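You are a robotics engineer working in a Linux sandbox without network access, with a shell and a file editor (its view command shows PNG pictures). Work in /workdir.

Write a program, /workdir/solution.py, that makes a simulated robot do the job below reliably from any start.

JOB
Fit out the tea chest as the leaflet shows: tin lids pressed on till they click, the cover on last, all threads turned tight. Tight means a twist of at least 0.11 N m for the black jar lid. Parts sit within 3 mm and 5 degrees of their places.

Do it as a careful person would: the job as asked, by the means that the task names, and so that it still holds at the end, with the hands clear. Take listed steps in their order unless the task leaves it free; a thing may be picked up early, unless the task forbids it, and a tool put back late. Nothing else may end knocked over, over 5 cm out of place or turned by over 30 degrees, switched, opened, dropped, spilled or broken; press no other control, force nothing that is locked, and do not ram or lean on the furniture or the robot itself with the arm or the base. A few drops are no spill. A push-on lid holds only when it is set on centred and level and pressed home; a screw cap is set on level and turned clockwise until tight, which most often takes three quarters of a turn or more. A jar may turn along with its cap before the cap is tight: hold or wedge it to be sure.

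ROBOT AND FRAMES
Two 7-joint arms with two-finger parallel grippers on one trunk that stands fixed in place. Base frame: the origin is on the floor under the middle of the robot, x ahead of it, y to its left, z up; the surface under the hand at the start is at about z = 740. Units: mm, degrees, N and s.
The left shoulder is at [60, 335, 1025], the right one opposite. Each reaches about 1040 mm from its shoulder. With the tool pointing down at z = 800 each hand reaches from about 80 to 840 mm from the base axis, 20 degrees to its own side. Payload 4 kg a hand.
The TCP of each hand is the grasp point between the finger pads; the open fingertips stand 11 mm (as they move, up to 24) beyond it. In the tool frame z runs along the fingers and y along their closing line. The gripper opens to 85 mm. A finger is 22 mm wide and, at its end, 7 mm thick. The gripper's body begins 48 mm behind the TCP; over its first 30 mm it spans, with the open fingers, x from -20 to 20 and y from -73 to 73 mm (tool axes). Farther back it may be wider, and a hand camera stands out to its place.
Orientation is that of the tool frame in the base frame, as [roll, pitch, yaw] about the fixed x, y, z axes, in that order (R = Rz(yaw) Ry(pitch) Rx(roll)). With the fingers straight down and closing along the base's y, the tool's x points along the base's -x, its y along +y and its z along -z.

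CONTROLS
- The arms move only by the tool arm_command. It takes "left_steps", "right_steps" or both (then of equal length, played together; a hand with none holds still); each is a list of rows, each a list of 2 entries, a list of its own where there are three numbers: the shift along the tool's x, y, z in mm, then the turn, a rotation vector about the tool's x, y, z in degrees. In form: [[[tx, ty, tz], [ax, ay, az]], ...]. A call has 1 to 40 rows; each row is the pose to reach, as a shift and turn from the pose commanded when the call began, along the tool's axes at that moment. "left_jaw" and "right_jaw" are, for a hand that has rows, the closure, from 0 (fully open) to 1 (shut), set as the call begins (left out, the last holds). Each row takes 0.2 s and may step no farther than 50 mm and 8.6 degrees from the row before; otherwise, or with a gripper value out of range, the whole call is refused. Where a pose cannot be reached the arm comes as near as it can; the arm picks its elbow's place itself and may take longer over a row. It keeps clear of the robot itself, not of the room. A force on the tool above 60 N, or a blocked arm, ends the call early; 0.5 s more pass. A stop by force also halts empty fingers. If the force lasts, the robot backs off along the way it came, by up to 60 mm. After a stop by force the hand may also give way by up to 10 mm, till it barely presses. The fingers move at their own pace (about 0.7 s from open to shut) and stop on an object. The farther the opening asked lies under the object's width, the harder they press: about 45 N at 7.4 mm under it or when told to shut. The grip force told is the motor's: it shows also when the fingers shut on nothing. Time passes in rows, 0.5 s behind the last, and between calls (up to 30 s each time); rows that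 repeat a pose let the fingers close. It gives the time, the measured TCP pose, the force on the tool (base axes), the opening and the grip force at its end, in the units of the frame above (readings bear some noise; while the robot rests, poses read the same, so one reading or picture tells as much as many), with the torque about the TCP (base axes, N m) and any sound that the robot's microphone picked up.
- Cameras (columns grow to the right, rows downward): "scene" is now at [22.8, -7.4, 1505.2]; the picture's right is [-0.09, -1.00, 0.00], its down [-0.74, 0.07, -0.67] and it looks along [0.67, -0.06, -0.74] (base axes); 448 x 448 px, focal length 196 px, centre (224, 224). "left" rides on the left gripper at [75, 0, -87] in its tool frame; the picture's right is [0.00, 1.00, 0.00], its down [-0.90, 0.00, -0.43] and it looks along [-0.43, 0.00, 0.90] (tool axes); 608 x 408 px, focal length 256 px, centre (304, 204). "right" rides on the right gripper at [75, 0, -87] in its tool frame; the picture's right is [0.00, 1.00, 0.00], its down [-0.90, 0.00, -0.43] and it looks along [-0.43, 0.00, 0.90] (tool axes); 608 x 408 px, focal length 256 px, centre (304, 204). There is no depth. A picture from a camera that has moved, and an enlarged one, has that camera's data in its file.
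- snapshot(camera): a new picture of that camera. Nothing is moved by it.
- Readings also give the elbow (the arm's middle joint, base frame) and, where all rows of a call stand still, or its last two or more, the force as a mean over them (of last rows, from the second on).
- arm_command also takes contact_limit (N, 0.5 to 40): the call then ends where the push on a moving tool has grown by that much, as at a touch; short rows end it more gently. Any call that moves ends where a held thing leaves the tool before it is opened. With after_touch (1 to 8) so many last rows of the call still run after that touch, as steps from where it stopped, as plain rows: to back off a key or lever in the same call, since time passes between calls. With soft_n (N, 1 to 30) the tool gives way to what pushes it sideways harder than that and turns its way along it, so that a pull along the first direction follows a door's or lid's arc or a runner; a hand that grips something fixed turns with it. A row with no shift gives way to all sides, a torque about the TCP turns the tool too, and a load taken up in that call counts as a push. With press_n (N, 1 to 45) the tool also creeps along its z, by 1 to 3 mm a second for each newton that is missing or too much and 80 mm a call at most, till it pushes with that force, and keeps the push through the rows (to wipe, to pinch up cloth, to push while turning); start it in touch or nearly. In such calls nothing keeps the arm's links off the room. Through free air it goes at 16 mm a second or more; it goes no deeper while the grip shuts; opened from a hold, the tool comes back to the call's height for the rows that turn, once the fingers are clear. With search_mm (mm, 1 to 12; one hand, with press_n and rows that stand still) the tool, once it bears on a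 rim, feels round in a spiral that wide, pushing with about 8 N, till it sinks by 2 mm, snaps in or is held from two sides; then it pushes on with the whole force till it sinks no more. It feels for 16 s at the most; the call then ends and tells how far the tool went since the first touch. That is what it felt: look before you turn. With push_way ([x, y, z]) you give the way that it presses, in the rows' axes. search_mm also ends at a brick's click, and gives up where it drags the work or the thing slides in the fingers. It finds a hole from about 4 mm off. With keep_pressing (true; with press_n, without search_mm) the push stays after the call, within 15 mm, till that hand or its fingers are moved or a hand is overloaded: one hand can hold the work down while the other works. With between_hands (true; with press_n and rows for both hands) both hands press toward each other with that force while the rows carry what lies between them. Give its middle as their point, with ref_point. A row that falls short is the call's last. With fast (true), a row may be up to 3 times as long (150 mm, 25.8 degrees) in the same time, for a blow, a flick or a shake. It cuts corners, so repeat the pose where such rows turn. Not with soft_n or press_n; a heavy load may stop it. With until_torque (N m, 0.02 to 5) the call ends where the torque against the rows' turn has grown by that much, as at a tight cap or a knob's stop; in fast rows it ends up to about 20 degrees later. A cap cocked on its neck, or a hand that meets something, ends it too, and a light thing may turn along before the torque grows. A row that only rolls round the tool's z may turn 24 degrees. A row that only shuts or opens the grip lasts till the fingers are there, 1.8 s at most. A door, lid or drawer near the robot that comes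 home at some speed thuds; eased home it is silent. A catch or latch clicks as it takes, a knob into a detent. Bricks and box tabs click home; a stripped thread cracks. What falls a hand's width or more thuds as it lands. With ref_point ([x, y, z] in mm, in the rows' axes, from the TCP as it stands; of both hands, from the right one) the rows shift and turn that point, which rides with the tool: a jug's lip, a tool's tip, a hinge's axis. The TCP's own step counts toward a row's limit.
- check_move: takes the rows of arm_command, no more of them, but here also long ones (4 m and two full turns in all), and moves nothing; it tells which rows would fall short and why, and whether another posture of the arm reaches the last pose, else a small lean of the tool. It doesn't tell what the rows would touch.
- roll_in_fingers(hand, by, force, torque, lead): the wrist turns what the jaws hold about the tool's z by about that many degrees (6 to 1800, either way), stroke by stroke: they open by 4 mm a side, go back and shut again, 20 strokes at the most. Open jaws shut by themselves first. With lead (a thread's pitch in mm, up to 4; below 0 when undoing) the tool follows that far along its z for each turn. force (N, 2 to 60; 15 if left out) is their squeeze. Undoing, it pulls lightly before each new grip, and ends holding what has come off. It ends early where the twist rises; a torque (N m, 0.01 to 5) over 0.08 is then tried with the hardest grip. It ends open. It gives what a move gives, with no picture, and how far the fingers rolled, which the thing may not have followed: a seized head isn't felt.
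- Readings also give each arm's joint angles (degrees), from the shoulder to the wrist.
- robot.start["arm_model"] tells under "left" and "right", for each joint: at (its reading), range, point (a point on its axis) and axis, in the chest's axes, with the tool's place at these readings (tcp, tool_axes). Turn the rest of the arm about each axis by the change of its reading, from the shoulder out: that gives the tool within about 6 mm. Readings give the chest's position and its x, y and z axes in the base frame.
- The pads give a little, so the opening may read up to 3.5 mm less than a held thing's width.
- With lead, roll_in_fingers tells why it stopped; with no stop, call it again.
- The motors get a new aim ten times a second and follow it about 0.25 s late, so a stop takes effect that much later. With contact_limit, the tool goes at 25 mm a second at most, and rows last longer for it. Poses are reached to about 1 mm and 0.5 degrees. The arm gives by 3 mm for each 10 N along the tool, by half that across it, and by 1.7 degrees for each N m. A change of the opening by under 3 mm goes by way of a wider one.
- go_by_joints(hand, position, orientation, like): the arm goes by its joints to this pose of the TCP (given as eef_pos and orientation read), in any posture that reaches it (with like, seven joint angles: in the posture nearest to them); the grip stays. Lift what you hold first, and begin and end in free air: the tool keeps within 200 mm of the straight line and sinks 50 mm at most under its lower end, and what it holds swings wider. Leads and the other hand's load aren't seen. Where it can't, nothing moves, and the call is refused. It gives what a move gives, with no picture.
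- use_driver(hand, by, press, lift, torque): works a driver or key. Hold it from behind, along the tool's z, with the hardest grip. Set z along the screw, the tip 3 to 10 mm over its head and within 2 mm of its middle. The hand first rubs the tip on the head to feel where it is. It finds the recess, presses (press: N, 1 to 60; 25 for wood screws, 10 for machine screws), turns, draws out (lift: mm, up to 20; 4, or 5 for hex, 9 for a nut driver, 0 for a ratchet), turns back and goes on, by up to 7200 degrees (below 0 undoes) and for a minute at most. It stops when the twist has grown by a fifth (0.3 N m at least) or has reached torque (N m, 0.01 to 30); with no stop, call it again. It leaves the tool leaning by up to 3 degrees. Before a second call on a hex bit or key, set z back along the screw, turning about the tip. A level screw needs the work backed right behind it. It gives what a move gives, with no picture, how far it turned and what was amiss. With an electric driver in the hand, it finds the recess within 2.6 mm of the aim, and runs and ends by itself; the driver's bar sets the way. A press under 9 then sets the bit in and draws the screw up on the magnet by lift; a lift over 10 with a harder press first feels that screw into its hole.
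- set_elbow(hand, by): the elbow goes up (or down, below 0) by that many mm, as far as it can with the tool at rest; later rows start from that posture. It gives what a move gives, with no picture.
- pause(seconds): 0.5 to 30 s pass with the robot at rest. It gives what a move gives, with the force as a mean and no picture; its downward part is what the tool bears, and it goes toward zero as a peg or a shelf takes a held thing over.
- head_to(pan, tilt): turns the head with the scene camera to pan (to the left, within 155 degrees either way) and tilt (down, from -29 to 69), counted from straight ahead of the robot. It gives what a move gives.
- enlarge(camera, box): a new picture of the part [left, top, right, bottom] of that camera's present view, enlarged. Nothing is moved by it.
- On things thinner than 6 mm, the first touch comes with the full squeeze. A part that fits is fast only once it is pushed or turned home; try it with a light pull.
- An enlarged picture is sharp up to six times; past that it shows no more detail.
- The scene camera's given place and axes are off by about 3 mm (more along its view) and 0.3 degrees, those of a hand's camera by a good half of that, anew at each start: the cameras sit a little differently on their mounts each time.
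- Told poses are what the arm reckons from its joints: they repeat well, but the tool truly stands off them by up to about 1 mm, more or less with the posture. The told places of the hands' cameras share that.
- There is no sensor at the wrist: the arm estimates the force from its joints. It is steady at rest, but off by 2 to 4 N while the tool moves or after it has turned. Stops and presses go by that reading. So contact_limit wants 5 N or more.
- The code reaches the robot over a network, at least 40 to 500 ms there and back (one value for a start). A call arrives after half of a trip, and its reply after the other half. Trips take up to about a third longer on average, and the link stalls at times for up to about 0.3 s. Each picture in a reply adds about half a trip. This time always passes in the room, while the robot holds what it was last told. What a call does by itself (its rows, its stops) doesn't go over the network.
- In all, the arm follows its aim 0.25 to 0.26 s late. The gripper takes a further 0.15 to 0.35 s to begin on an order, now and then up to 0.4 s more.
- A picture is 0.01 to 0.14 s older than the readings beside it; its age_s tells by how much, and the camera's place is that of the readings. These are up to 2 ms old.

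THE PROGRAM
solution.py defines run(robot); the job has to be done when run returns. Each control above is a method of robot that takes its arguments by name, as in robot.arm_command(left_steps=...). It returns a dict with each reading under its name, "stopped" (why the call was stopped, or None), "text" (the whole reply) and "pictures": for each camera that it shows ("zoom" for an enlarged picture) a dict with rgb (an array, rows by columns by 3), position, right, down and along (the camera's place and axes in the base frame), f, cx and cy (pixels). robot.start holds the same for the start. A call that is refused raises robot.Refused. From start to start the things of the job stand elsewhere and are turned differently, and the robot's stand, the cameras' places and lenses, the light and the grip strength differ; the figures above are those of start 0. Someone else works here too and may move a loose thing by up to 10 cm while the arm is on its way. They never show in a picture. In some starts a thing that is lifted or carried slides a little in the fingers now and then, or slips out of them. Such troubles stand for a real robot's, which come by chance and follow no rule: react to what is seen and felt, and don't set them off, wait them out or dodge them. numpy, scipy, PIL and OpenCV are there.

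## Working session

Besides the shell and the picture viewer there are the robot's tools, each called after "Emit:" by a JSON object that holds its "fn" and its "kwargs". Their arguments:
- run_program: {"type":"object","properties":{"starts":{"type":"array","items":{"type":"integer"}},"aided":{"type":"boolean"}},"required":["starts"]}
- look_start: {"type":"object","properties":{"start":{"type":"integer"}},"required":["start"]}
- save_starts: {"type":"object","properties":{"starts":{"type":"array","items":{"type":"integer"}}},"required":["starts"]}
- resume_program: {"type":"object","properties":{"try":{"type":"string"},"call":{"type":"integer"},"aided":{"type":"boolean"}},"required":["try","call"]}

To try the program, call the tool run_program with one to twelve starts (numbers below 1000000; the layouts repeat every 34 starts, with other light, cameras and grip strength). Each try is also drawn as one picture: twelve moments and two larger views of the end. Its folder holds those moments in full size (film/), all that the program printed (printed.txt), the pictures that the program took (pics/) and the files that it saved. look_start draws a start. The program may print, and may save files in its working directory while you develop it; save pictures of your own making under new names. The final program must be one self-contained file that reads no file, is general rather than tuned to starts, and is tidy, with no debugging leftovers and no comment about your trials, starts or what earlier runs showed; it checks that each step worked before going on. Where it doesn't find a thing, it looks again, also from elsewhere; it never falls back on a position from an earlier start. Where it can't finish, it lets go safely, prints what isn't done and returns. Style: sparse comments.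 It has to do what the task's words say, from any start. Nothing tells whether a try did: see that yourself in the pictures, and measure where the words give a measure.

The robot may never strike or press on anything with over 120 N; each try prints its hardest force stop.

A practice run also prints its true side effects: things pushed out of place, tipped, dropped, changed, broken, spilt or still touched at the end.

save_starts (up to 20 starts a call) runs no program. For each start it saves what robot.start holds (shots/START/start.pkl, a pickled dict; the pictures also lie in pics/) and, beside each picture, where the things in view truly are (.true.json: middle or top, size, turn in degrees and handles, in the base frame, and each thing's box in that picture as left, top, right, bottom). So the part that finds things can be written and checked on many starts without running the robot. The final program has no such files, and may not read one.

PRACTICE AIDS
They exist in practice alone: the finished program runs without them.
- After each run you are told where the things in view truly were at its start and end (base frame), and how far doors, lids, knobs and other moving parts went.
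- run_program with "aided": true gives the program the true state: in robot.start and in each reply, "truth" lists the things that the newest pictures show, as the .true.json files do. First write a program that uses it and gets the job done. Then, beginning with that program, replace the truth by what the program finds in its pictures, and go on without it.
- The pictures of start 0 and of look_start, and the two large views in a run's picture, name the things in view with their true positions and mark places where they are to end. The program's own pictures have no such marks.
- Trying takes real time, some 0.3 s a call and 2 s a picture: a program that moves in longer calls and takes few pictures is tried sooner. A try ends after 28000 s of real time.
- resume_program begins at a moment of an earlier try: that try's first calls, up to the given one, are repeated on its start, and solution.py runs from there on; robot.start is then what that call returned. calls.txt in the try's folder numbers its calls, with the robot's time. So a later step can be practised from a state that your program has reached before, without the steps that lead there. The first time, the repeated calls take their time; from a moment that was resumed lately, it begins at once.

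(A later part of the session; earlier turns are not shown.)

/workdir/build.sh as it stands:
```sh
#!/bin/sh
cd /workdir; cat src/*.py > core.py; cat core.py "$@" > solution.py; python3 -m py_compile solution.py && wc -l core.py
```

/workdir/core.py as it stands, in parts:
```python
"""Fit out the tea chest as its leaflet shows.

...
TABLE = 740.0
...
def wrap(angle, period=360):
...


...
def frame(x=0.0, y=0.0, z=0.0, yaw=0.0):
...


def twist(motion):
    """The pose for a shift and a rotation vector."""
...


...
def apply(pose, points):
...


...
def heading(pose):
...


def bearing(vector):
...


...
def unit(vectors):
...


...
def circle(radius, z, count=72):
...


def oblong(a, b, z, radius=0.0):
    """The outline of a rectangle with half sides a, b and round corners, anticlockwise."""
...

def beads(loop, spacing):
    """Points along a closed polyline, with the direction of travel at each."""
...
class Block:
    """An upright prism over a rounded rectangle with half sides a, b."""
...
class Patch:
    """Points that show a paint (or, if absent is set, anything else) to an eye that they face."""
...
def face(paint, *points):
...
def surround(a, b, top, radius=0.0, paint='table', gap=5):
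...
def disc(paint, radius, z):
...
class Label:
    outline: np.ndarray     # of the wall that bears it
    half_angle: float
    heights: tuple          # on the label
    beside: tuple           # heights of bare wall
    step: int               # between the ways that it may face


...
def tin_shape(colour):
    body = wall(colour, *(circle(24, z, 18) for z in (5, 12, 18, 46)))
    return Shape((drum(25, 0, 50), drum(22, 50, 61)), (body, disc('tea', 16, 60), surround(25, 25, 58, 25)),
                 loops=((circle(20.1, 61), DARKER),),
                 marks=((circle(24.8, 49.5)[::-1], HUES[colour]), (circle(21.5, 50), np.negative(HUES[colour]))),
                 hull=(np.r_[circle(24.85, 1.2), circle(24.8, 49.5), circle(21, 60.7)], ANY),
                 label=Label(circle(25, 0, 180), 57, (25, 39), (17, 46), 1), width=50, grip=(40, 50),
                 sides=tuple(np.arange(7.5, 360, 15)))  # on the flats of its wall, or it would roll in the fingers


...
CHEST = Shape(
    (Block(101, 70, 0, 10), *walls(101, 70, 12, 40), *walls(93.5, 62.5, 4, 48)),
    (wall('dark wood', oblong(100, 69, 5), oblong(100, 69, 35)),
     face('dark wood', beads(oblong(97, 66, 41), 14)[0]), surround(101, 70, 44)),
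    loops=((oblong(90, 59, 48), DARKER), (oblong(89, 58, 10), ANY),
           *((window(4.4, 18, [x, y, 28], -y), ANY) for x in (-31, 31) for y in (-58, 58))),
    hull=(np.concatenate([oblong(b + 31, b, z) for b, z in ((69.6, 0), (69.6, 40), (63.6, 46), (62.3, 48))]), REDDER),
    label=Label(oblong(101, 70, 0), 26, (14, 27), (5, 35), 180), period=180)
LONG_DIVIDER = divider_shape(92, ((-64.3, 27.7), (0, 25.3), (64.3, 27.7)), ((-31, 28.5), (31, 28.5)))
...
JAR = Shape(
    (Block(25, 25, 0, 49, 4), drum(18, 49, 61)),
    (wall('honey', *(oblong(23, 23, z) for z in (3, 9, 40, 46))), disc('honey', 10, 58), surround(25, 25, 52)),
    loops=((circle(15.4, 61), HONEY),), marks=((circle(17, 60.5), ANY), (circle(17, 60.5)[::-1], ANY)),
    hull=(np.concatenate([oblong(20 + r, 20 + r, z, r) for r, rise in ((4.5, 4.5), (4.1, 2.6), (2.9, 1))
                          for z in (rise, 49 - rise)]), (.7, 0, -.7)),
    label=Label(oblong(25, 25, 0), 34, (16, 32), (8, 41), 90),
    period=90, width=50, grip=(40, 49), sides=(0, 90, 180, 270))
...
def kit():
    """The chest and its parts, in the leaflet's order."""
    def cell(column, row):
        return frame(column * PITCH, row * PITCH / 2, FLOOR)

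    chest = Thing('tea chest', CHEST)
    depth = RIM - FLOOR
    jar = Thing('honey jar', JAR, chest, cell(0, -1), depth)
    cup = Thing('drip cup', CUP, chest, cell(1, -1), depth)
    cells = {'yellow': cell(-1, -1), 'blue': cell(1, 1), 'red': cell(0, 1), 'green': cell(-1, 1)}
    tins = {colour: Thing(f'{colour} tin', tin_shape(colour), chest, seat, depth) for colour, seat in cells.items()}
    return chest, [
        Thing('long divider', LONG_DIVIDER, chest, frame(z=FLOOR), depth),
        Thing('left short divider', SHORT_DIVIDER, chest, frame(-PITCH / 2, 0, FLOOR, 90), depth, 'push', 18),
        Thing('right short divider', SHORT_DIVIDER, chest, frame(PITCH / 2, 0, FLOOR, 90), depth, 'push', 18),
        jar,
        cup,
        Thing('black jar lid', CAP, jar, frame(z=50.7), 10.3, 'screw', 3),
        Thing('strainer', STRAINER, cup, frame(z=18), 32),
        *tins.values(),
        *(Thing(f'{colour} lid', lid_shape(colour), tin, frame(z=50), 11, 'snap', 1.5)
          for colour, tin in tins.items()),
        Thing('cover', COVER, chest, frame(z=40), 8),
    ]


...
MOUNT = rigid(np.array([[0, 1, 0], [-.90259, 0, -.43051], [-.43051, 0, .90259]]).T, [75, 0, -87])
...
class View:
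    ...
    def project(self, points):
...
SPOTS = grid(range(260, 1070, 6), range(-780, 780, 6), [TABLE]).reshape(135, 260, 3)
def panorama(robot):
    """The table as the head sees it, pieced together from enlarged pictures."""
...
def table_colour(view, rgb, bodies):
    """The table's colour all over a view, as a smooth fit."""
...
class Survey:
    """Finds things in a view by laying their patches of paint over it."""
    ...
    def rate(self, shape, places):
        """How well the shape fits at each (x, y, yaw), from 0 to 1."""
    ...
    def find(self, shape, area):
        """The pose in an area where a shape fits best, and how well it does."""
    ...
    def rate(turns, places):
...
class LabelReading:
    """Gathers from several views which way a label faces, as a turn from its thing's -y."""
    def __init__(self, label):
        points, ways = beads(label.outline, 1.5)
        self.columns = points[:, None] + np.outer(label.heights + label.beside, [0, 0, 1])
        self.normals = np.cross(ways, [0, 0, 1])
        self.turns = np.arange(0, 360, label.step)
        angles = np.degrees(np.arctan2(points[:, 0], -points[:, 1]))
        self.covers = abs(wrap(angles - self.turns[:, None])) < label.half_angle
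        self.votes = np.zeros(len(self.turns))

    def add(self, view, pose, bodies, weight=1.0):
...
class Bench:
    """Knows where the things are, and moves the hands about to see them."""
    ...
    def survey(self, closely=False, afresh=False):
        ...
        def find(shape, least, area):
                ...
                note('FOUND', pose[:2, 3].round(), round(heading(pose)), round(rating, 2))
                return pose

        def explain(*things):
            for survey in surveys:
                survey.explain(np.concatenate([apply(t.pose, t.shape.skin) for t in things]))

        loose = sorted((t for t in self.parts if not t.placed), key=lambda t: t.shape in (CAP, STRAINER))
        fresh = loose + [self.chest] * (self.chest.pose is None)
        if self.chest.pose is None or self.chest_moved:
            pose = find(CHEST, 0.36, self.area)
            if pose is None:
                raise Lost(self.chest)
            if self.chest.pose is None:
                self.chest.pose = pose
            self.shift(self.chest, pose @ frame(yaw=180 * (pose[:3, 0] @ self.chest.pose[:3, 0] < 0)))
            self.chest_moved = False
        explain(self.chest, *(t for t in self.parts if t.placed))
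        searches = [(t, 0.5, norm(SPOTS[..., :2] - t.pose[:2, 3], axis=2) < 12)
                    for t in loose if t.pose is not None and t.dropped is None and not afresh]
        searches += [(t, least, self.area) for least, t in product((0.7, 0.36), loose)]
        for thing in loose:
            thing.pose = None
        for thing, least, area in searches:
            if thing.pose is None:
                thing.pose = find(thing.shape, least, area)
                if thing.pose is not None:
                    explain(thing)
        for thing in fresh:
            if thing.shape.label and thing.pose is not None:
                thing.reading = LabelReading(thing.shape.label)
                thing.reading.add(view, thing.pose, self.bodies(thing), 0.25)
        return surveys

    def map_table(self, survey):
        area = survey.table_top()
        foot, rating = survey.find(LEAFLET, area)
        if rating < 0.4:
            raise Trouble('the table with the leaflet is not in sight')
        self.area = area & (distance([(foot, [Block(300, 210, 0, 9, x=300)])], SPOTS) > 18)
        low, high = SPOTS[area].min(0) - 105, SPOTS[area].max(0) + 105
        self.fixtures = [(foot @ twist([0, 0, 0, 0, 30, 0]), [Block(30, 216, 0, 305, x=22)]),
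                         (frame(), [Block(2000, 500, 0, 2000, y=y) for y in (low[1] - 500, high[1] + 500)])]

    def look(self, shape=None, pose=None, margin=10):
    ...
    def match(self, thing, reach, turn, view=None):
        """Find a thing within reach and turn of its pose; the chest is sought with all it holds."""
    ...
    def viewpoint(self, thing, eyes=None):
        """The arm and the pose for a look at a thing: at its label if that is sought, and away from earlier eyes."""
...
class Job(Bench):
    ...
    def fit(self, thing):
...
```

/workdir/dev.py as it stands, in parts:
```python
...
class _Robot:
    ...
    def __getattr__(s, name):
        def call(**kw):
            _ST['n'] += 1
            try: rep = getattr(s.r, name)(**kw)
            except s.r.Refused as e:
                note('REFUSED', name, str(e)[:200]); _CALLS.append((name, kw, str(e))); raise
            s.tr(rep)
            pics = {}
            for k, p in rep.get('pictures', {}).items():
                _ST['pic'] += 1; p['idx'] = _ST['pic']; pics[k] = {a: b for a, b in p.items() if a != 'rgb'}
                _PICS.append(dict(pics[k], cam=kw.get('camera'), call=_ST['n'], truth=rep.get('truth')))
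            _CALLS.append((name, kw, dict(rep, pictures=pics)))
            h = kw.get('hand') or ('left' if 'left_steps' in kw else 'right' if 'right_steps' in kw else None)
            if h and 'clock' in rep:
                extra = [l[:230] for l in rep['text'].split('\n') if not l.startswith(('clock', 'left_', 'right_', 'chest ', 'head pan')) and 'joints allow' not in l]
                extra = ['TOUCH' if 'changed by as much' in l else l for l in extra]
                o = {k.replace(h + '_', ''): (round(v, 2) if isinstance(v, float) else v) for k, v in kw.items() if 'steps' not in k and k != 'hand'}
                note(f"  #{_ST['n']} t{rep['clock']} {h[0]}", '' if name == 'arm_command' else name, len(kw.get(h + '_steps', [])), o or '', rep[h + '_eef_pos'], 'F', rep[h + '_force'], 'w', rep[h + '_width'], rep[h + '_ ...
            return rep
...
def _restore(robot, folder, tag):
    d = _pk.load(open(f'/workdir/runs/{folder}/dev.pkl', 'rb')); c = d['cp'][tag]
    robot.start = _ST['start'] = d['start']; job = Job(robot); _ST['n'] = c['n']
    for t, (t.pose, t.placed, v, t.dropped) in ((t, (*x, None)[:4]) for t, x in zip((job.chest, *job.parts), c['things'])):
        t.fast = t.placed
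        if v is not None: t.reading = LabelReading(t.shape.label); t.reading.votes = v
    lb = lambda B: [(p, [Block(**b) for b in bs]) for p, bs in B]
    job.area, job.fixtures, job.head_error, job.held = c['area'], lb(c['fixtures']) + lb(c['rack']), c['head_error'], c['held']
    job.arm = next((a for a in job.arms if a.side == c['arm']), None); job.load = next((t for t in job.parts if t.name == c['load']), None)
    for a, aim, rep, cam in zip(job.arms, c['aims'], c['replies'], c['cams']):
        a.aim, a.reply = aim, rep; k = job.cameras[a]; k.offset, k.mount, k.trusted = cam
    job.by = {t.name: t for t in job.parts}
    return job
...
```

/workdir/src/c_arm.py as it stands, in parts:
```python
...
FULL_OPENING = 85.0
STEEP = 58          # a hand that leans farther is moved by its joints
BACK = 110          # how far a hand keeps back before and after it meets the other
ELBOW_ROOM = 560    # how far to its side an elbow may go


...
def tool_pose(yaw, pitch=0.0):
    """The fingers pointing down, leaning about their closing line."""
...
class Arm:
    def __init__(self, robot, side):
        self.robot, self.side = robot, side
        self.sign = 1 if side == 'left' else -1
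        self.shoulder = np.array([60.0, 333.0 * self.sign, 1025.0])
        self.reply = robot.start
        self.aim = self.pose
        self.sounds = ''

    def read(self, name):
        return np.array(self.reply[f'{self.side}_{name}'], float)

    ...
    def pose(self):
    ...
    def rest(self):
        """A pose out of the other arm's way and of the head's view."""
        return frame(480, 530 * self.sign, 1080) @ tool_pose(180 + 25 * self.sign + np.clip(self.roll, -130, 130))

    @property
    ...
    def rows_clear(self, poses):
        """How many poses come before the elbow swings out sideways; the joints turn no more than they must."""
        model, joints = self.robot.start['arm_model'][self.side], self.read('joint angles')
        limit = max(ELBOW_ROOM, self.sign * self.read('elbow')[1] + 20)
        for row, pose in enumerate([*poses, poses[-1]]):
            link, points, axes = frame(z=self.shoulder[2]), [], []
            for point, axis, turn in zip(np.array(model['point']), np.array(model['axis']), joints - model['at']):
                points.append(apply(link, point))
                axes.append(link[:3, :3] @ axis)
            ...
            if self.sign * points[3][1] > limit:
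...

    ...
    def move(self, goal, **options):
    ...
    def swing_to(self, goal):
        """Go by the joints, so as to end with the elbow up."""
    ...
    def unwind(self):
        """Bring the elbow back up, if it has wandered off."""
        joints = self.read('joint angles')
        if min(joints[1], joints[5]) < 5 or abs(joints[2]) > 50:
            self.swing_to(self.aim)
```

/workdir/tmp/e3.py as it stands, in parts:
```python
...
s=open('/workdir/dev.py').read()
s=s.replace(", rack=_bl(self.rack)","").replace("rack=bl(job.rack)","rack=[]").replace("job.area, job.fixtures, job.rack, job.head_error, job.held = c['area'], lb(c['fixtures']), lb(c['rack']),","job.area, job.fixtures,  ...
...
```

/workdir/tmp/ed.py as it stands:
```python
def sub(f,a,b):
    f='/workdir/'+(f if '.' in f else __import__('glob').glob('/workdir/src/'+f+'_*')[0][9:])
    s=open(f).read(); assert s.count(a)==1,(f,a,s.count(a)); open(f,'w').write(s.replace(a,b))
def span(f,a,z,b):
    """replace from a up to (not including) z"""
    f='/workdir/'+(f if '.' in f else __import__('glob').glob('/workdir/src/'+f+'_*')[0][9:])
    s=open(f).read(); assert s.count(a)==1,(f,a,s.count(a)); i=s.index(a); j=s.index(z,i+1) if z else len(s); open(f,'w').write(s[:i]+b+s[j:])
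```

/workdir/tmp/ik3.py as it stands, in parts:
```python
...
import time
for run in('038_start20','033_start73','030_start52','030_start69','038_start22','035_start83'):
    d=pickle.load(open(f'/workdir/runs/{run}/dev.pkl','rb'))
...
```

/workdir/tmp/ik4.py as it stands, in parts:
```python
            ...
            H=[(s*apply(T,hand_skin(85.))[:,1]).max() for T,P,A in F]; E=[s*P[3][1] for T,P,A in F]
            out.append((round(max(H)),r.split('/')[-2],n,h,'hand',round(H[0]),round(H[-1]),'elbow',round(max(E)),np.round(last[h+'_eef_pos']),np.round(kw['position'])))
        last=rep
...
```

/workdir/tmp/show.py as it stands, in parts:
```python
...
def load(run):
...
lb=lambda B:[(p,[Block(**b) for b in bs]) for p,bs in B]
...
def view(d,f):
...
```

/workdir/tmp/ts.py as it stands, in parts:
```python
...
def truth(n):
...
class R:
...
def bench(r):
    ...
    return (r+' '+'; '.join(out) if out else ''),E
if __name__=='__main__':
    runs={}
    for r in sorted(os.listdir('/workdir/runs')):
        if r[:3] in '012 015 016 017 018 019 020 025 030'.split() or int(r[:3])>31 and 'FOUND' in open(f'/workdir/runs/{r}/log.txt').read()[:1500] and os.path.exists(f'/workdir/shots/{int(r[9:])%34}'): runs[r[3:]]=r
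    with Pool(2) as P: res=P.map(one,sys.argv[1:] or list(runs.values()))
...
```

```bash
cd /workdir/tmp && python3 - <<'E'
from ed import *
sub('c','''STEEP = 58          # a hand that leans farther is moved by its joints
BACK = 110          # how far a hand keeps back before and after it meets the other
ELBOW_ROOM = 560    # how far to its side an elbow may go
''','''STEEP = 58      # a hand that leans farther is moved by its joints
BACK = 110      # how far a hand keeps back before and after it meets the other
''')
sub('c','''        self.sounds = ''

    def read''','''        self.sounds = ''
        self.leeway = 480.0     # how far to its side the elbow and the resting hand may go

    def read''')
sub('c','max(ELBOW_ROOM,','max(self.leeway,')
sub('c','''        return frame(480, 530 * self.sign, 1080) @ tool_pose(180 + 25 * self.sign + np.clip(self.roll, -130, 130))
''','''        yaw = 180 + 25 * self.sign + np.clip(self.roll, -130, 130)
        return frame(480, min(530, self.leeway) * self.sign, 1080) @ tool_pose(yaw)
''')
sub('c','''        joints = self.read('joint angles')
        if min(joints[1], joints[5]) < 5 or abs(joints[2]) > 50:
            self.swing_to(self.aim)
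''','''        joints = self.read('joint angles')
        if min(joints[1], joints[5]) < 5 or abs(joints[2]) > 50:
            self.swing_to(frame(y=-150 * self.sign) @ self.aim)
            self.move(self.rest)
''')
sub('g','''        low, high = SPOTS[area].min(0) - 105, SPOTS[area].max(0) + 105
        self.fixtures = [(foot @ twist([0, 0, 0, 0, 30, 0]), [Block(30, 216, 0, 305, x=22)]),
                         (frame(), [Block(2000, 500, 0, 2000, y=y) for y in (low[1] - 500, high[1] + 500)])]
''','''        self.fixtures = [(foot @ twist([0, 0, 0, 0, 30, 0]), [Block(30, 216, 0, 305, x=22)])]
        for arm in self.arms:
            edge = max(arm.sign * SPOTS[area][:, 1])
            arm.leeway = edge - 30
            self.fixtures.append((frame(y=arm.sign * (edge + 105)), [Block(2000, 500, 0, 2000, y=arm.sign * 500)]))
''')
sub('b','''    heights: tuple          # on the label
    beside: tuple           # heights of bare wall
''','''    probes: tuple           # (way along the wall, height) of two points on the label and of two beside it
''')
sub('b','Label(circle(25, 0, 180), 57, (25, 39), (17, 46), 1), width=50, grip=(40, 50),\n',
 'Label(circle(25, 0, 180), 57, ((0, 25), (0, 39), (0, 17), (0, 46)), 1), width=50, grip=(40, 50),\n')
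sub('b','Label(oblong(101, 70, 0), 26, (14, 27), (5, 35), 180)','Label(oblong(101, 70, 0), 21, ((0, 14), (0, 27), (-66, 14), (66, 27)), 180)')
sub('b','Label(oblong(25, 25, 0), 34, (16, 32), (8, 41), 90)','Label(oblong(25, 25, 0), 34, ((0, 16), (0, 32), (0, 8), (0, 41)), 90)')
sub('e','''        self.columns = points[:, None] + np.outer(label.heights + label.beside, [0, 0, 1])
''','''        self.columns = np.stack([points + along * ways + [0, 0, height] for along, height in label.probes], 1)
''')
E
cd ..; ./build.sh dev.py; cd tmp; cat > cl.py <<'E'
from ts import *
OLD=Label(oblong(101, 70, 0), 26, ((0,14),(0, 27), (0,5),(0, 35)), 180)
def one(r):
    d=load(r); n=int(r.split('start')[1])
    v=panorama(R(d)); s=Survey(v); b=Bench(R(d)); b.map_table(s); p,_=s.find(CHEST,b.area)
    f=[f for f in d['fits'] if f['name']=='tea chest'][0]; hv=view(d,f)
    ty=int(re.findall(r'LABEL tea chest (-?\d+)',open(f'/workdir/runs/{r}/log.txt').read())[-1])+180*(n==20)
    o=[]
    for lab in(OLD,CHEST.label):
        for vv,pp,w in((v,p,.25),(hv,f['out'],1)):
            pp=pp@frame(yaw=180*(abs(wrap(heading(pp)-ty))>90)); L=LabelReading(lab); L.add(vv,pp,lb(f['bodies']),w); o.append(L.votes.round().astype(int).tolist())
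    e=apply(inv(pp),hv.eye)
    return r[4:],ty,o,'facing',round(unit(abs(e)-[0,70,20])[1],2)
if __name__=='__main__':
    runs=[r for r in sorted(os.listdir('/workdir/runs')) if r[:3] in('030','033','034','035','038')]
    for o in Pool(4).map(one,runs): print(*o)
E
python3 cl.py
```

```text
1962 core.py
start37 -93 [[8, 0], [-1, 0], [9, 0], [5, 0]] facing 0.17
start51 88 [[0, -12], [0, 0], [0, -9], [0, 0]] facing -0.1
start52 2 [[0, 0], [46, 0], [0, 0], [36, 0]] facing 0.38
start53 -88 [[12, 0], [-5, 0], [9, 0], [6, 0]] facing 0.17
start68 -170 [[0, 0], [46, 0], [0, 0], [36, 0]] facing 0.41
start69 -94 [[12, 0], [0, 0], [9, 0], [0, 0]] facing -0.16
start71 -93 [[8, 0], [5, 0], [9, 0], [7, 0]] facing 0.17
start72 -88 [[12, 0], [0, 0], [9, 0], [0, 0]] facing -0.08
start73 -88 [[12, 0], [0, 0], [9, 0], [0, 0]] facing 0.03
start74 -15 [[0, 0], [46, 0], [0, 0], [36, 0]] facing 0.38
start75 179 [[0, 0], [0, -46], [0, 0], [0, -36]] facing 0.39
start76 91 [[0, -12], [0, 0], [0, -9], [0, 0]] facing -0.09
start76 91 [[0, -12], [0, 0], [0, -9], [0, 0]] facing -0.1
start77 -88 [[11, 0], [23, 0], [9, 0], [16, 0]] facing 0.2
start78 -96 [[11, 0], [0, 0], [9, 0], [0, 0]] facing -0.01
start79 19 [[0, 0], [46, 0], [0, 0], [36, 0]] facing 0.41
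start80 -3 [[0, 0], [46, 0], [0, 0], [36, 0]] facing 0.41
start81 44 [[0, -12], [0, 0], [0, -9], [0, 0]] facing 0.07
start82 -18 [[-3, 0], [46, 0], [0, 0], [36, 0]] facing 0.41
start83 -176 [[0, 0], [0, -46], [0, 0], [0, -36]] facing 0.41
start84 -6 [[0, 0], [46, 0], [0, 0], [36, 0]] facing 0.42
start85 88 [[0, -12], [0, 0], [0, -9], [0, 0]] facing -0.09
start86 3 [[0, 0], [46, 0], [0, 0], [36, 0]] facing 0.41
start87 -88 [[11, 0], [3, 0], [9, 0], [10, 0]] facing 0.19
start20 217 [[-7, 0], [0, 0], [-1, 0], [0, 0]] facing 0.14
start22 155 [[0, -12], [0, -46], [0, -9], [0, -36]] facing 0.37
start26 -88 [[12, 0], [0, 0], [9, 0], [0, 0]] facing 0.03
```

```bash
cd /workdir/tmp && python3 - <<'E'
from ed import *
sub('g','''        fresh = loose + [self.chest] * (self.chest.pose is None)
''','')
sub('g','''                self.chest.pose = pose
''','''                self.chest.pose, self.chest.reading = pose, LabelReading(CHEST.label)
''')
sub('g','for thing in fresh:','for thing in loose:')
E
cd ..; ./build.sh dev.py; cd tmp; cat > cl2.py <<'E'
from ts import *
b=bench('038_start20'); print(b.rat); print(b.fixtures[0][0].round(1),[a.leeway for a in b.arms])
s=b.S[0]; v=s.view
s2=Survey(v); print(s2.find(JAR,b.area),s2.find(JAR,b.area|True), s2.rate(JAR,np.array([[744.,-237,87]])))
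im=np.uint8(v.rgb).copy()
for p in v.project(SPOTS[b.area&~ndimage.binary_erosion(b.area)]): cv2.circle(im,tuple(int(x) for x in p),1,(255,0,0),-1)
cv2.imwrite('m.png',cv2.resize(im[:330,560:1200,::-1],None,fx=1.6,fy=1.6))
o=[]
for x,y in((450,-60),(450,150),(650,-60),(650,150),(550,30)):
  for yaw in range(0,180,15):
    b.chest.pose=frame(x,y,TABLE,yaw); a,p=b.viewpoint(b.chest); e=apply(inv(b.chest.pose),(p@MOUNT)[:3,3]); o.append(round(unit(abs(e)-[0,70,20])[1],2))
print(sorted(o)[:10])
E
python3 cl2.py
```

```text
1961 core.py
[('FOUND', array([480.,  56.]), 37, np.float64(0.79)), ('FOUND', array([625., 308.]), 105, np.float64(0.8)), ('FOUND', array([586., 298.]), 105, np.float64(0.9)), ('FOUND', array([542., 286.]), 105, np.float64(0.89)), ('FOUND', array([750., 376.]), 0, np.float64(0.95)), ('FOUND', array([ 561., -449.]), 0, np.float64(0.92)), ('FOUND', array([ 766., -448.]), 0, np.float64(0.81)), ('FOUND', array([ 479., -186.]), 0, np.float64(0.89)), ('FOUND', array([ 457., -397.]), 0, np.float64(0.85)), ('FOUND', array([ 663., -376.]), 0, np.float64(0.79)), ('FOUND', array([ 571., -328.]), 0, np.float64(0.89)), ('FOUND', array([ 655., -533.]), 0, np.float64(0.81)), ('FOUND', array([ 672., -117.]), 0, np.float64(0.89)), ('FOUND', array([847., 177.]), 170, np.float64(0.9)), ('FOUND', array([ 758., -137.]), 0, np.float64(0.85)), ('FOUND', array([456., 355.]), 0, np.float64(0.86)), ('FOUND', array([ 719., -236.]), 77, np.float64(0.58))]
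[[ 9.000e-01  0.000e+00  5.000e-01  8.217e+02]
 [ 0.000e+00  1.000e+00  0.000e+00 -1.981e+02]
 [-5.000e-01  0.000e+00  9.000e-01  7.400e+02]
 [ 0.000e+00  0.000e+00  0.000e+00  1.000e+00]] [np.float64(612.0), np.float64(600.0)]
(array([[ 2.32288081e-01, -9.72647031e-01,  0.00000000e+00,
         7.18575758e+02],
       [ 9.72647031e-01,  2.32288081e-01,  0.00000000e+00,
        -2.36056818e+02],
       [ 0.00000000e+00,  0.00000000e+00,  1.00000000e+00,
         7.40000000e+02],
       [ 0.00000000e+00,  0.00000000e+00,  0.00000000e+00,
         1.00000000e+00]]), np.float64(0.5761453167523903)) (array([[ 2.32288081e-01, -9.72647031e-01,  0.00000000e+00,
         7.18575758e+02],
       [ 9.72647031e-01,  2.32288081e-01,  0.00000000e+00,
        -2.36056818e+02],
       [ 0.00000000e+00,  0.00000000e+00,  1.00000000e+00,
         7.40000000e+02],
       [ 0.00000000e+00,  0.00000000e+00,  0.00000000e+00,
         1.00000000e+00]]), np.float64(0.5761453167523903)) [0.40040379]
[np.float64(0.33), np.float64(0.36), np.float64(0.37), np.float64(0.37), np.float64(0.4), np.float64(0.4), np.float64(0.4), np.float64(0.4), np.float64(0.4), np.float64(0.4)]
```

View /workdir/tmp/m.png

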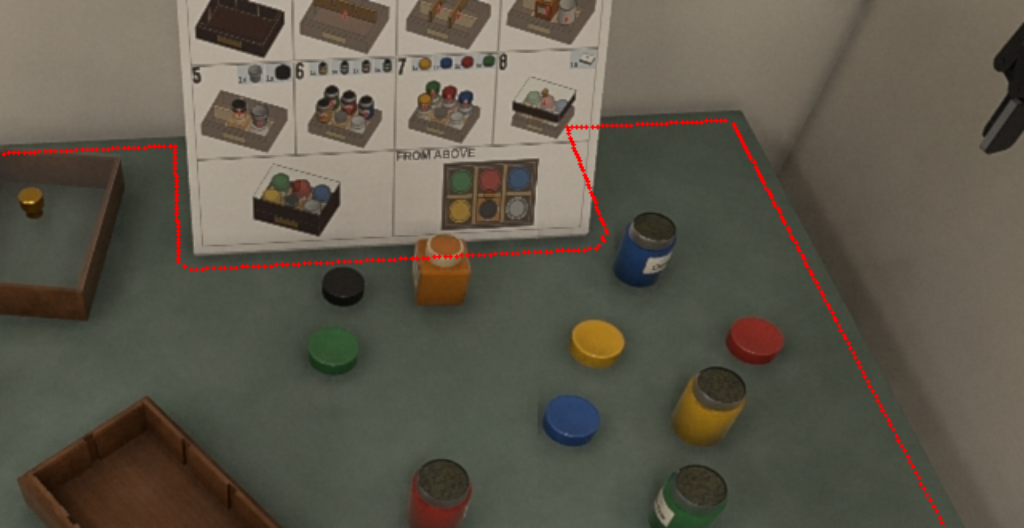

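```bash
cd /workdir/tmp && cat > jr.py <<'E'
from ts import *
w,dsc,sur=JAR.patches
both=Patch('honey',np.r_[w.points,dsc.points],np.r_[w.normals,dsc.normals])
sh=face('honey',beads(oblong(21,21,49),14)[0],circle(8,58,8))
V=dict(old=JAR,nodisc=replace(JAR,patches=(w,sur)),both=replace(JAR,patches=(both,sur)),sh=replace(JAR,patches=(w,sh,sur)))
def one(r):
    d=load(r); n=int(r.split('start')[1])
    s=Survey(panorama(R(d))); b=Bench(R(d)); b.map_table(s); p,_=s.find(CHEST,b.area)
    err=([f for f in d['fits'] if f['name']=='tea chest'][0]['out']-p)[:2,3]
    T=[t for t in (d['start'].get('truth') or [])+truth(n) if t['name']=='honey jar']
    o=[]
    for k,shape in V.items():
        p,q=s.find(shape,b.area); far=b.area&(norm(SPOTS[...,:2]-p[:2,3],axis=2)>70)
        o.append((norm(p[:2,3]+err-T[0]['centre'][:2]),abs(wrap(heading(p)-T[0]['yaw'],90)),q,s.find(shape,far)[1]))
    return np.ravel(o)
if __name__=='__main__':
    runs=[r for r in sorted(os.listdir('/workdir/runs')) if r[:3] in('030','033','034','035','038')]
    o=np.array(Pool(4).map(one,runs)); np.set_printoptions(suppress=True,linewidth=200)
    print(np.percentile(o,[0,50,90,100],axis=0).round(2))
E
python3 jr.py; cat > tl.py <<'E'
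from ts import *
def one(r):
    d=load(r); n=int(r.split('start')[1]); T={t['name']:t for t in truth(n)+(d['start'].get('truth') or [])}
    L=open(f'/workdir/runs/{r}/log.txt').read().split('\n'); out={}
    for a,b in zip(L,L[1:]):
        m=re.match(r'LABEL (\w+) tin (-?\d+) (\d+)',b)
        if m and 'fit' in a:
            f=d['fits'][int(re.search(r'fit(\d+)',a)[1])]; t=T.get(m[1]+' tea tin')
            if t and norm(f['out'][:2,3]-t['centre'][:2])<2.5:
                v=view(d,f); p=f['out']; ax=v.pose[:3,2]; p=frame(*ax*(740-p[2,3])/ax[2])@p
                out.setdefault((r,m[1]),[]).append(dict(view=v,pose=frame(*p[:3,3],t['yaw']),bodies=lb(f['bodies']),said=wrap(int(m[2])-t['yaw'])))
    return out
if __name__=='__main__':
    runs=[r for r in sorted(os.listdir('/workdir/runs')) if r[:3] in('030','033','034','035','038')]
    O={}
    for o in Pool(4).map(one,runs): O.update(o)
    pickle.dump(O,open('tl.pkl','wb'))
    rows=[]
    for k,V in O.items():
        rows.append((round(wrap(bearing(apply(inv(V[-1]['pose']),V[-1]['view'].eye))+90)),len(V),int(V[-1]['said'])))
    print(sorted(rows))
E
python3 tl.py
```

```text
[[ 0.28  0.24  0.37  0.12  0.23  0.    0.47  0.3   0.43  0.26  0.46  0.31  0.1   0.09  0.35  0.12]
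 [ 2.    3.    0.84  0.2   2.54  2.9   0.85  0.4   1.75  2.23  0.89  0.4   1.87  3.61  0.72  0.19]
 [ 3.18  7.51  0.89  0.24  4.21 10.35  0.91  0.45  2.84  7.13  0.92  0.45  3.   10.78  0.79  0.21]
 [31.83 13.5   0.93  0.32 34.14 36.4   0.95  0.49 31.7   9.27  0.95  0.56  4.55 15.25  0.81  0.26]]
[(-113, 1, -1), (-102, 1, 0), (-99, 1, 0), (-89, 1, -1), (-72, 1, 0), (-71, 1, -2), (-69, 1, -1), (-67, 1, -1), (-67, 1, -1), (-66, 1, -1), (-66, 1, 0), (-66, 1, 0), (-66, 2, -1), (-64, 1, -1), (-64, 1, 0), (-63, 1, -2), (-63, 1, -1), (-62, 1, -1), (-62, 1, 0), (-59, 1, -2), (-59, 1, 0), (-57, 1, 0), (-56, 1, -1), (-56, 1, -1), (-56, 1, 0), (-55, 1, -2), (-55, 1, 0), (-55, 1, 0), (-55, 1, 0), (-55, 2, -2), (-54, 1, 0), (-52, 1, 0), (-51, 1, -2), (-51, 1, -2), (-51, 1, -1), (-51, 1, -1), (-50, 1, -1), (-49, 1, 0), (-48, 1, -1), (-47, 1, -1), (-47, 1, 0), (-47, 1, 0), (-46, 1, -1), (-46, 1, 0), (-46, 1, 0), (-45, 1, -1), (-45, 1, -1), (-44, 1, -1), (-40, 1, -1), (-33, 1, -2), (-31, 1, -1), (-30, 1, -1), (-5, 1, -2), (-2, 1, 0), (2, 1, 1), (13, 3, -10), (14, 3, -12), (15, 1, 1), (36, 1, 1), (39, 1, 1), (40, 1, 1), (42, 1, 0), (45, 1, 1), (48, 1, 0), (49, 1, 1), (50, 1, 1), (51, 1, 1), (52, 1, 0), (52, 1, 1), (53, 1, 1), (53, 1, 2), (53, 1, 3), (53, 2, 0), (54, 1, 1), (56, 1, 1), (57, 1, 1), (57, 1, 1), (58, 1, 1), (58, 1, 1), (60, 1, 1), (60, 1, 1), (62, 1, 1), (63, 1, 0), (63, 1, 1), (63, 1, 1), (64, 1, 1), (65, 1, 1), (65, 1, 1), (66, 1, 1), (69, 1, 2), (77, 2, 1), (87, 1, 1), (102, 1, -1), (106, 1, 0), (169, 3, -2)]
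```

```bash
cd /workdir/tmp && sed -i 's/^V=dict.*/V={k:replace(JAR,patches=(w,face("honey",oblong(a,a,49),oblong(a-3,a-3,49),circle(8,58,c)),sur)) for k,(a,c) in enumerate(((21,4),(21,8),(22,6)))}/; s/^    print(np.percentile.*/&; print([runs[k] for k in np.argsort(o[:,2])[:3]],np.sort(o[:,2])[:3])/' jr.py && python3 jr.py; python3 - <<'E'
from show import *
O=pickle.load(open('tl.pkl','rb'))
print([(k,[v['said'] for v in V]) for k,V in O.items() if len(V)>2])
for n,half in((180,57),(180,58),(240,58),(300,58),(300,57.7)):
    e=[]
    for k,V in O.items():
        if len(V)>2: continue
        L=LabelReading(Label(circle(25,0,n),half,((0,25),(0,39),(0,17),(0,46)),1)); off=hash(k)%1000/7
        for v in V: L.add(v['view'],v['pose']@frame(yaw=off),v['bodies'])
        if L.sure: e.append(wrap(L.way+off))
    print(n,half,len(e),np.mean(e).round(2),np.std(e).round(2),np.abs(e).max().round(1))
d=pickle.load(open('../runs/038_start26/dev.pkl','rb'))
for n,(name,kw,rep) in enumerate(d['calls'],1):
    if 248<n<275:
        print(n,name,[(t['centre'],t['yaw']) for t in rep.get('truth') or [] if t['name']=='red tea tin'],rep.get('right_orientation'),rep.get('right_width'))
E
```

```text
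[[ 0.57  0.03  0.34  0.15  0.17  0.05  0.35  0.13  0.21  0.12  0.34  0.14]
 [ 1.56  1.68  0.69  0.22  1.6   2.26  0.73  0.2   1.56  2.48  0.7   0.21]
 [ 3.06  6.71  0.76  0.24  2.87  6.86  0.79  0.22  2.82  8.52  0.75  0.23]
 [30.53  9.82  0.78  0.29 31.35 10.28  0.81  0.28 31.32  9.5   0.77  0.28]]
['035_start87', '030_start53', '038_start26'] [0.344423   0.3636181  0.37427119]
[(('030_start37', 'green'), [-10.0, -10.0, -10.0]), (('033_start71', 'green'), [-12.0, -12.0, -12.0]), (('038_start22', 'yellow'), [-2.0, -2.0, -2.0])]
180 57 91 -0.11 1.26 2.6
180 58 91 0.05 0.66 1.7
240 58 91 0.08 0.69 2.5
300 58 91 0.0 0.64 2.0
300 57.7 91 -0.01 0.57 2.0
249 arm_command [([507.0, -250.0, 770.0], -90.0)] [-179.9, 0.0, 120.3] 85.0
250 enlarge [([507.0, -250.0, 770.0], -90.0)] None None
251 arm_command [([507.0, -250.0, 770.0], -90.0)] [-180.0, 0.1, 140.7] 64.4
252 enlarge [([507.0, -250.0, 770.0], -90.0)] None None
253 arm_command [([507.0, -250.0, 770.0], -90.0)] [-180.0, 0.0, 141.1] 64.4
254 arm_command [([507.0, -250.0, 770.0], -90.0)] [-180.0, 0.1, 141.1] 64.4
255 enlarge [([507.0, -250.0, 770.0], -90.0)] None None
256 arm_command [([508.0, -249.0, 770.0], -90.0)] [-180.0, 0.1, 141.1] 49.9
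257 enlarge [([508.0, -249.0, 770.0], -90.0)] None None
258 arm_command [([507.0, -249.0, 859.0], -90.0)] [179.9, 0.1, 141.1] 49.9
259 enlarge [([507.0, -249.0, 859.0], -90.0)] None None
260 arm_command [([637.0, 2.0, 858.0], -84.0)] [-180.0, 0.2, 144.2] 49.5
261 enlarge [([637.0, 2.0, 858.0], -84.0)] None None
262 snapshot [([637.0, 2.0, 858.0], -84.0)] None None
263 arm_command [([636.0, 3.0, 828.0], -84.0)] [-180.0, 0.2, 144.2] 49.5
264 snapshot [([636.0, 3.0, 828.0], -84.0)] None None
265 arm_command [([636.0, 4.0, 822.0], -84.0)] [-179.8, -0.2, 144.2] 49.5
266 arm_command [([637.0, 4.0, 781.0], -84.0)] [180.0, 0.0, 144.2] 49.5
267 arm_command [([636.0, 3.0, 781.0], -84.0)] [180.0, 0.0, 144.2] 49.5
268 arm_command [([636.0, 4.0, 780.0], -84.0)] [180.0, 0.0, 144.2] 56.6
269 arm_command [([636.0, 4.0, 780.0], -84.0)] [180.0, 0.0, 144.2] 56.6
270 arm_command [([636.0, 4.0, 780.0], -84.0)] [180.0, 0.0, 144.2] 85.0
271 enlarge [([636.0, 4.0, 780.0], -84.0)] None None
272 enlarge [([636.0, 4.0, 780.0], -84.0)] None None
273 arm_command [([636.0, 4.0, 780.0], -84.0)] [-179.8, 0.0, 44.9] 85.0
274 enlarge [([636.0, 4.0, 780.0], -84.0)] None None
```

```bash
cd /workdir/tmp && cat > rl.py <<'E'
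from show import *
rows=[]
for r in sorted(glob.glob('/workdir/runs/0*/dev.pkl')):
    try: d=pickle.load(open(r,'rb')); d['calls']
    except Exception: continue
    cur={}
    for n,(name,kw,rep) in enumerate(d['calls'],1):
        if not isinstance(rep,dict) or 'left_width' not in rep: continue
        for h in('left','right'):
            p=np.array(rep[h+'_eef_pos']); o=rep[h+'_orientation']
            T=[t for t in rep.get('truth') or [] if 'tea tin' in t['name'] and norm(np.subtract(t['centre'],p))<42]
            if rep[h+'_finger_force']>5 and 47<rep[h+'_width']<51:
                y=bearing(Rotation.from_euler('xyz',o,degrees=True).as_matrix()[:,1])
                if T and abs(o[1])<16: cur.setdefault(h,[]).append((round((y-T[0]['yaw'])%180,1),rep[h+'_width'],T[0]['centre'][2],T[0]['name'][0]))
            elif h in cur:
                c=cur.pop(h)
                if len(c)>4 and abs(c[0][2]-770)<2: rows.append((c[0][0],round(wrap(c[-2][0]-c[0][0],180),1),c[1][1],c[-2][1],c[0][3],r.split('/')[-2]))
print(len(rows))
for x in sorted(rows):
    if abs(x[1])>1.6: print(x,round(x[0]%15,1),round((x[0]+x[1])%15,1))
a=np.array([x[:4] for x in rows])
for N in range(8,65):
    z=abs(np.mean(np.exp(1j*np.radians(a[:,0]*N))*(a[:,2]-a[:,2].mean())))
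    if z>.02: print('N',N,round(z,3))
for k in range(15):
    m=(a[:,0]%15).astype(int)==k
    if m.any(): print(k,m.sum(),a[m,2].mean().round(2),a[m,3].mean().round(2),abs(a[m,1]).max())
E
python3 rl.py
```

```text
150
(16.6, -4.4, 50.0, 49.6, 'b', '019_start38') 1.6 12.2
(30.2, -2.3, 49.1, 49.1, 'b', '016_start15') 0.2 12.9
(76.5, 2.7, 50.2, 49.8, 'y', '015_start12') 1.5 4.2
(91.6, 4.2, 50.0, 49.6, 'y', '020_start44') 1.6 5.8
(91.6, 5.0, 50.0, 49.6, 'y', '015_start10') 1.6 6.6
(136.6, -1.8, 49.5, 49.1, 'g', '031_start69') 1.6 14.8
(141.1, -2.9, 49.9, 49.5, 'r', '038_start26') 6.1 3.2
(166.7, 2.5, 49.6, 49.6, 'b', '020_start44') 1.7 4.2
N 8 0.047
N 9 0.022
N 10 0.045
N 11 0.067
N 12 0.092
N 13 0.101
N 14 0.066
N 16 0.074
N 17 0.086
N 19 0.136
N 20 0.202
N 21 0.139
N 22 0.032
N 23 0.044
N 24 0.029
N 25 0.041
N 26 0.035
N 27 0.096
N 28 0.173
N 29 0.15
N 30 0.043
N 31 0.064
N 32 0.074
N 33 0.025
N 34 0.037
N 35 0.074
N 36 0.085
N 37 0.066
N 38 0.025
N 40 0.042
N 41 0.04
N 43 0.071
N 44 0.113
N 45 0.084
N 47 0.036
N 48 0.028
N 50 0.041
N 51 0.057
N 52 0.106
N 53 0.103
N 54 0.039
N 55 0.029
N 56 0.042
N 58 0.042
N 59 0.053
N 60 0.047
N 61 0.06
N 62 0.04
N 64 0.037
0 31 49.65 49.64 2.3
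1 30 49.77 49.7 5.0
2 4 49.55 49.55 0.7
3 1 49.9 49.9 0.3
4 1 49.6 49.6 0.3
5 5 50.0 50.0 0.6
6 14 49.76 49.74 2.9
7 8 49.89 49.89 0.7
8 3 49.7 49.7 0.5
9 2 49.45 49.45 0.6
11 1 50.0 50.0 0.0
12 1 50.0 50.0 0.4
13 17 49.82 49.82 0.9
14 32 49.69 49.69 0.9
```

```bash
cd /workdir/tmp && cat >> rl.py <<'E'
pickle.dump(rows,open('rl.pkl','wb'))
E
python3 rl.py >/dev/null; python3 - <<'E'
from show import *
rows=pickle.load(open('rl.pkl','rb'))
a=np.array([x[:4] for x in rows]); runs=np.array([x[5] for x in rows])
im=np.full((520,1300,3),255,np.uint8)
for k in range(0,181,15): cv2.line(im,(20+7*k,0),(20+7*k,500),(220,220,220)); cv2.putText(im,str(k),(12+7*k,515),0,.4,(0,0,0))
for x in rows:
    p=(int(20+7*x[0]),int(500-(x[2]-48.5)*220)); q=(int(20+7*(x[0]+x[1])),int(500-(x[3]-48.5)*220))
    cv2.line(im,p,q,(150,150,150)); cv2.circle(im,q,4,dict(r=(0,0,255),g=(0,160,0),b=(255,0,0),y=(0,190,220))[x[4]],-1)
cv2.imwrite('m.png',im)
res=[]
for N in range(8,66,2):
    th=np.radians(a[:,0]*N); A=np.c_[np.cos(th),np.sin(th),th*0+1]; c=np.linalg.lstsq(A,a[:,2],rcond=None)[0]; res.append((np.std(a[:,2]-A@c).round(3),N,c.round(2).tolist()))
print(sorted(res)[:4])
E
```

```text
[(np.float64(0.171), 20, [0.31, 0.01, 49.76]), (np.float64(0.206), 28, [0.28, -0.06, 49.74]), (np.float64(0.258), 44, [0.21, 0.07, 49.74]), (np.float64(0.26), 52, [0.23, 0.03, 49.77])]
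```

View /workdir/tmp/m.png

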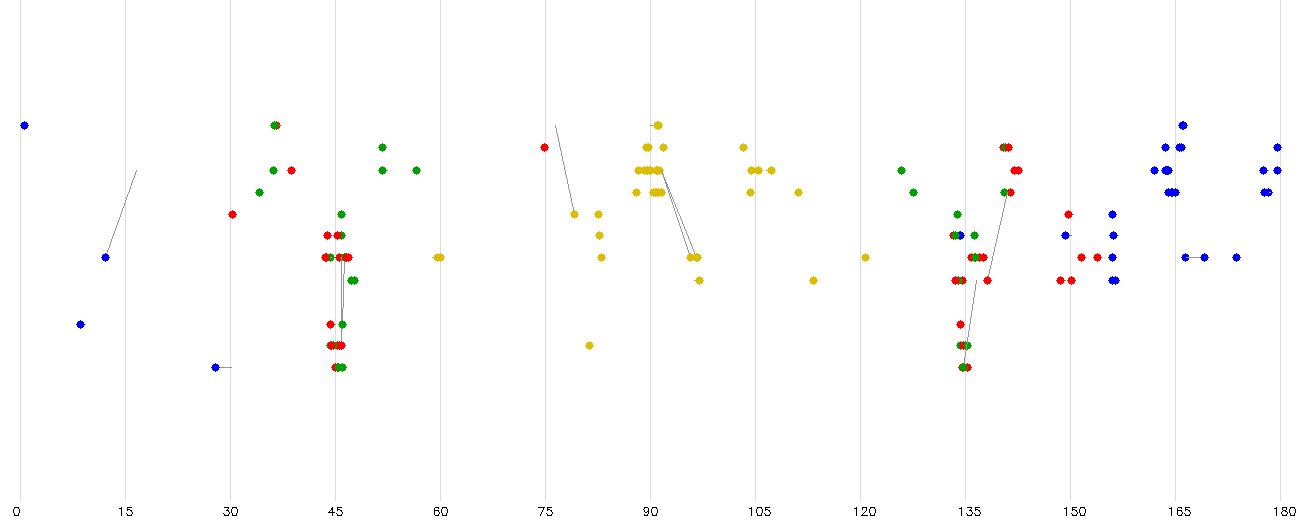

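```bash
cd /workdir/tmp && python3 - <<'E'
from ed import *
sub('b','sides=tuple(np.arange(7.5, 360, 15)))  # on','sides=tuple(range(9, 360, 18)))    # on')
sub('b','circle(25, 0, 180), 57,','circle(25, 0, 180), 58,')
E
cd ..; ./build.sh dev.py; cd tmp; python3 - <<'E'
from ts import *
ims=[]
for r in ['035_start87','030_start53','038_start26','038_start20','038_start22','035_start82']:
    d=load(r); n=int(r.split('start')[1]); s=Survey(panorama(R(d)))
    T=[t for t in (d['start'].get('truth') or [])+truth(n) if t['name']=='honey jar'][0]
    u,v=s.view.project(np.array(T['centre'])).astype(int); c=lambda im: cv2.resize(im[v-40:v+40,u-40:u+40],(220,220))
    ims.append(np.vstack([c(s.view.rgb),c(np.dstack([s.maps['honey'],s.maps['table'],s.maps['pale wood']])*255)]))
    rgb=cv2.GaussianBlur(s.view.rgb,(0,0),.9)+2; q=rgb/table_colour(s.view,rgb,())
    for dv in(-14,10):
        red,green,blue=q[v+dv,u]; b=(red+green+blue)/3; print(r,dv,np.degrees(np.arctan2(green-blue,red-green)).round(),(np.hypot(red-green,green-blue)/b).round(2),b.round(2),end=' | ')
    print()
cv2.imwrite('m.png',np.hstack(ims)[...,::-1])
E
```

```text
1961 core.py
035_start87 -14 29.0 0.76 1.12 | 035_start87 10 36.0 0.96 0.8 | 
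030_start53 -14 28.0 0.81 1.19 | 030_start53 10 39.0 1.07 0.67 | 
038_start26 -14 30.0 0.86 1.09 | 038_start26 10 39.0 1.05 0.65 | 
038_start20 -14 30.0 0.81 1.21 | 038_start20 10 39.0 1.01 0.79 | 
038_start22 -14 34.0 0.91 1.17 | 038_start22 10 37.0 0.98 0.9 | 
035_start82 -14 32.0 0.9 1.07 | 035_start82 10 37.0 1.05 0.81 | [ WARN:0@3.700] global loadsave.cpp:1063 imwrite_ Unsupported depth image for selected encoder is fallbacked to CV_8U.
```

View /workdir/tmp/m.png

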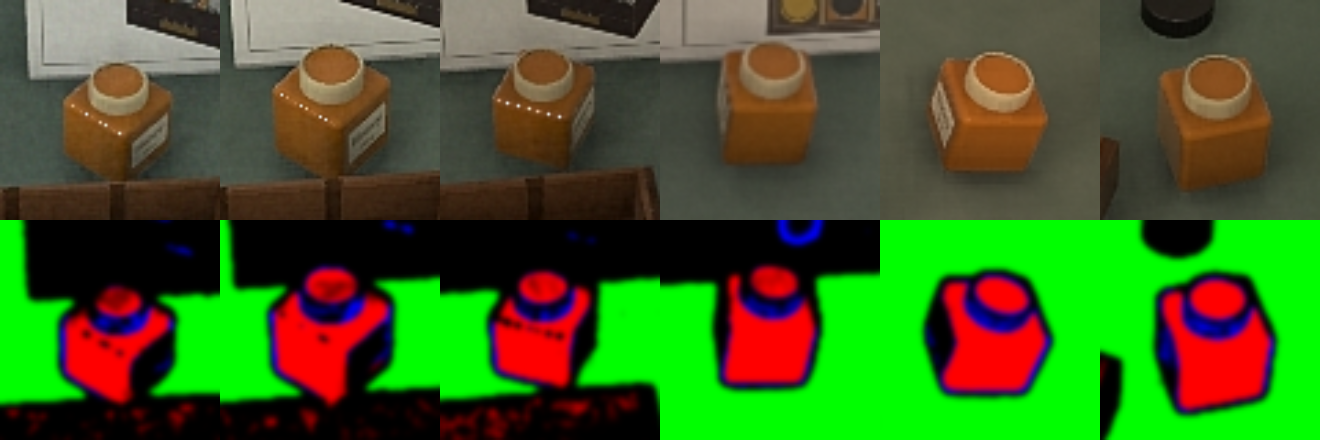

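```bash
cd /workdir/tmp && sed -i 's/^V=dict.*//; s/^V={k.*/V={k:replace(JAR,patches=(w,t,surround(25,25,50,paint="honey",gap=g))) for k,(t,g) in enumerate(((dsc,5),(dsc,3),(sh,3)))}/' jr.py && python3 jr.py
```

```text
[[ 0.75  0.39  0.66  0.19  0.57  0.75  0.66  0.19  0.25  1.78  0.62  0.18]
 [ 3.07 10.54  0.88  0.3   2.72  6.65  0.87  0.3   1.87 14.62  0.75  0.28]
 [ 4.48 22.99  0.96  0.38  4.38 18.2   0.95  0.38  2.8  22.91  0.83  0.35]
 [ 7.05 27.82  0.97  0.47  6.79 22.5   0.96  0.47  4.53 27.73  0.84  0.41]]
['035_start87', '030_start53', '034_start81'] [0.66298481 0.76391557 0.79091265]
```

```bash
cd /workdir/tmp && python3 - <<'E'
from ed import *
sub('b','''(3, 9, 40, 46))), disc('honey', 10, 58), surround(25, 25, 52)),''','''(3, 9, 40, 46))),
     face('honey', beads(oblong(21, 21, 49), 14)[0], circle(8, 58, 8)), surround(25, 25, 52)),''')
E
cd ..; ./build.sh dev.py; cd tmp; tail -12 ts.py; timeout 560 python3 ts.py
```

```text
1962 core.py
        k=[w[3] for w in b.rat if norm(w[1]-t.pose[:2,3])<1]; E[t.name]=(e,k[0])
        if e>13: out.append(f'{t.name} {e:.0f} {k}')
    return (r+' '+'; '.join(out) if out else ''),E
if __name__=='__main__':
    runs={}
    for r in sorted(os.listdir('/workdir/runs')):
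        if r[:3] in '012 015 016 017 018 019 020 025 030'.split() or int(r[:3])>31 and 'FOUND' in open(f'/workdir/runs/{r}/log.txt').read()[:1500] and os.path.exists(f'/workdir/shots/{int(r[9:])%34}'): runs[r[3:]]=r
    with Pool(2) as P: res=P.map(one,sys.argv[1:] or list(runs.values()))
    print(len(res),'runs'); print('\n'.join(r[0] for r in res if r[0]))
    for n in SH:
        v=np.array([r[1][n] for r in res if n in r[1]])
        if len(v): print(n,'err',np.percentile(v[:,0],[50,100]).round(),'rating',np.percentile(v[:,1],[0,10,50]).round(2))Traceback (most recent call last):
  File "/workdir/tmp/ts.py", line 41, in <module>
    if r[:3] in '012 015 016 017 018 019 020 025 030'.split() or int(r[:3])>31 and 'FOUND' in open(f'/workdir/runs/{r}/log.txt').read()[:1500] and os.path.exists(f'/workdir/shots/{int(r[9:])%34}'): runs[r[3:]]=r
                                                                                              ~~~~^^^^^^^^^^^^^^^^^^^^^^^^^^^^^^
FileNotFoundError: [Errno 2] No such file or directory: '/workdir/runs/032_start51/log.txt'
```

```bash
cd /workdir/tmp && timeout 570 python3 ts.py $(cd ../runs; ls -d 030* 033* 034* 035* 038*)
```

```text
Traceback (most recent call last):
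  File "/workdir/tmp/ts.py", line 41, in <module>
    if r[:3] in '012 015 016 017 018 019 020 025 030'.split() or int(r[:3])>31 and 'FOUND' in open(f'/workdir/runs/{r}/log.txt').read()[:1500] and os.path.exists(f'/workdir/shots/{int(r[9:])%34}'): runs[r[3:]]=r
                                                                                              ~~~~^^^^^^^^^^^^^^^^^^^^^^^^^^^^^^
FileNotFoundError: [Errno 2] No such file or directory: '/workdir/runs/032_start51/log.txt'
```

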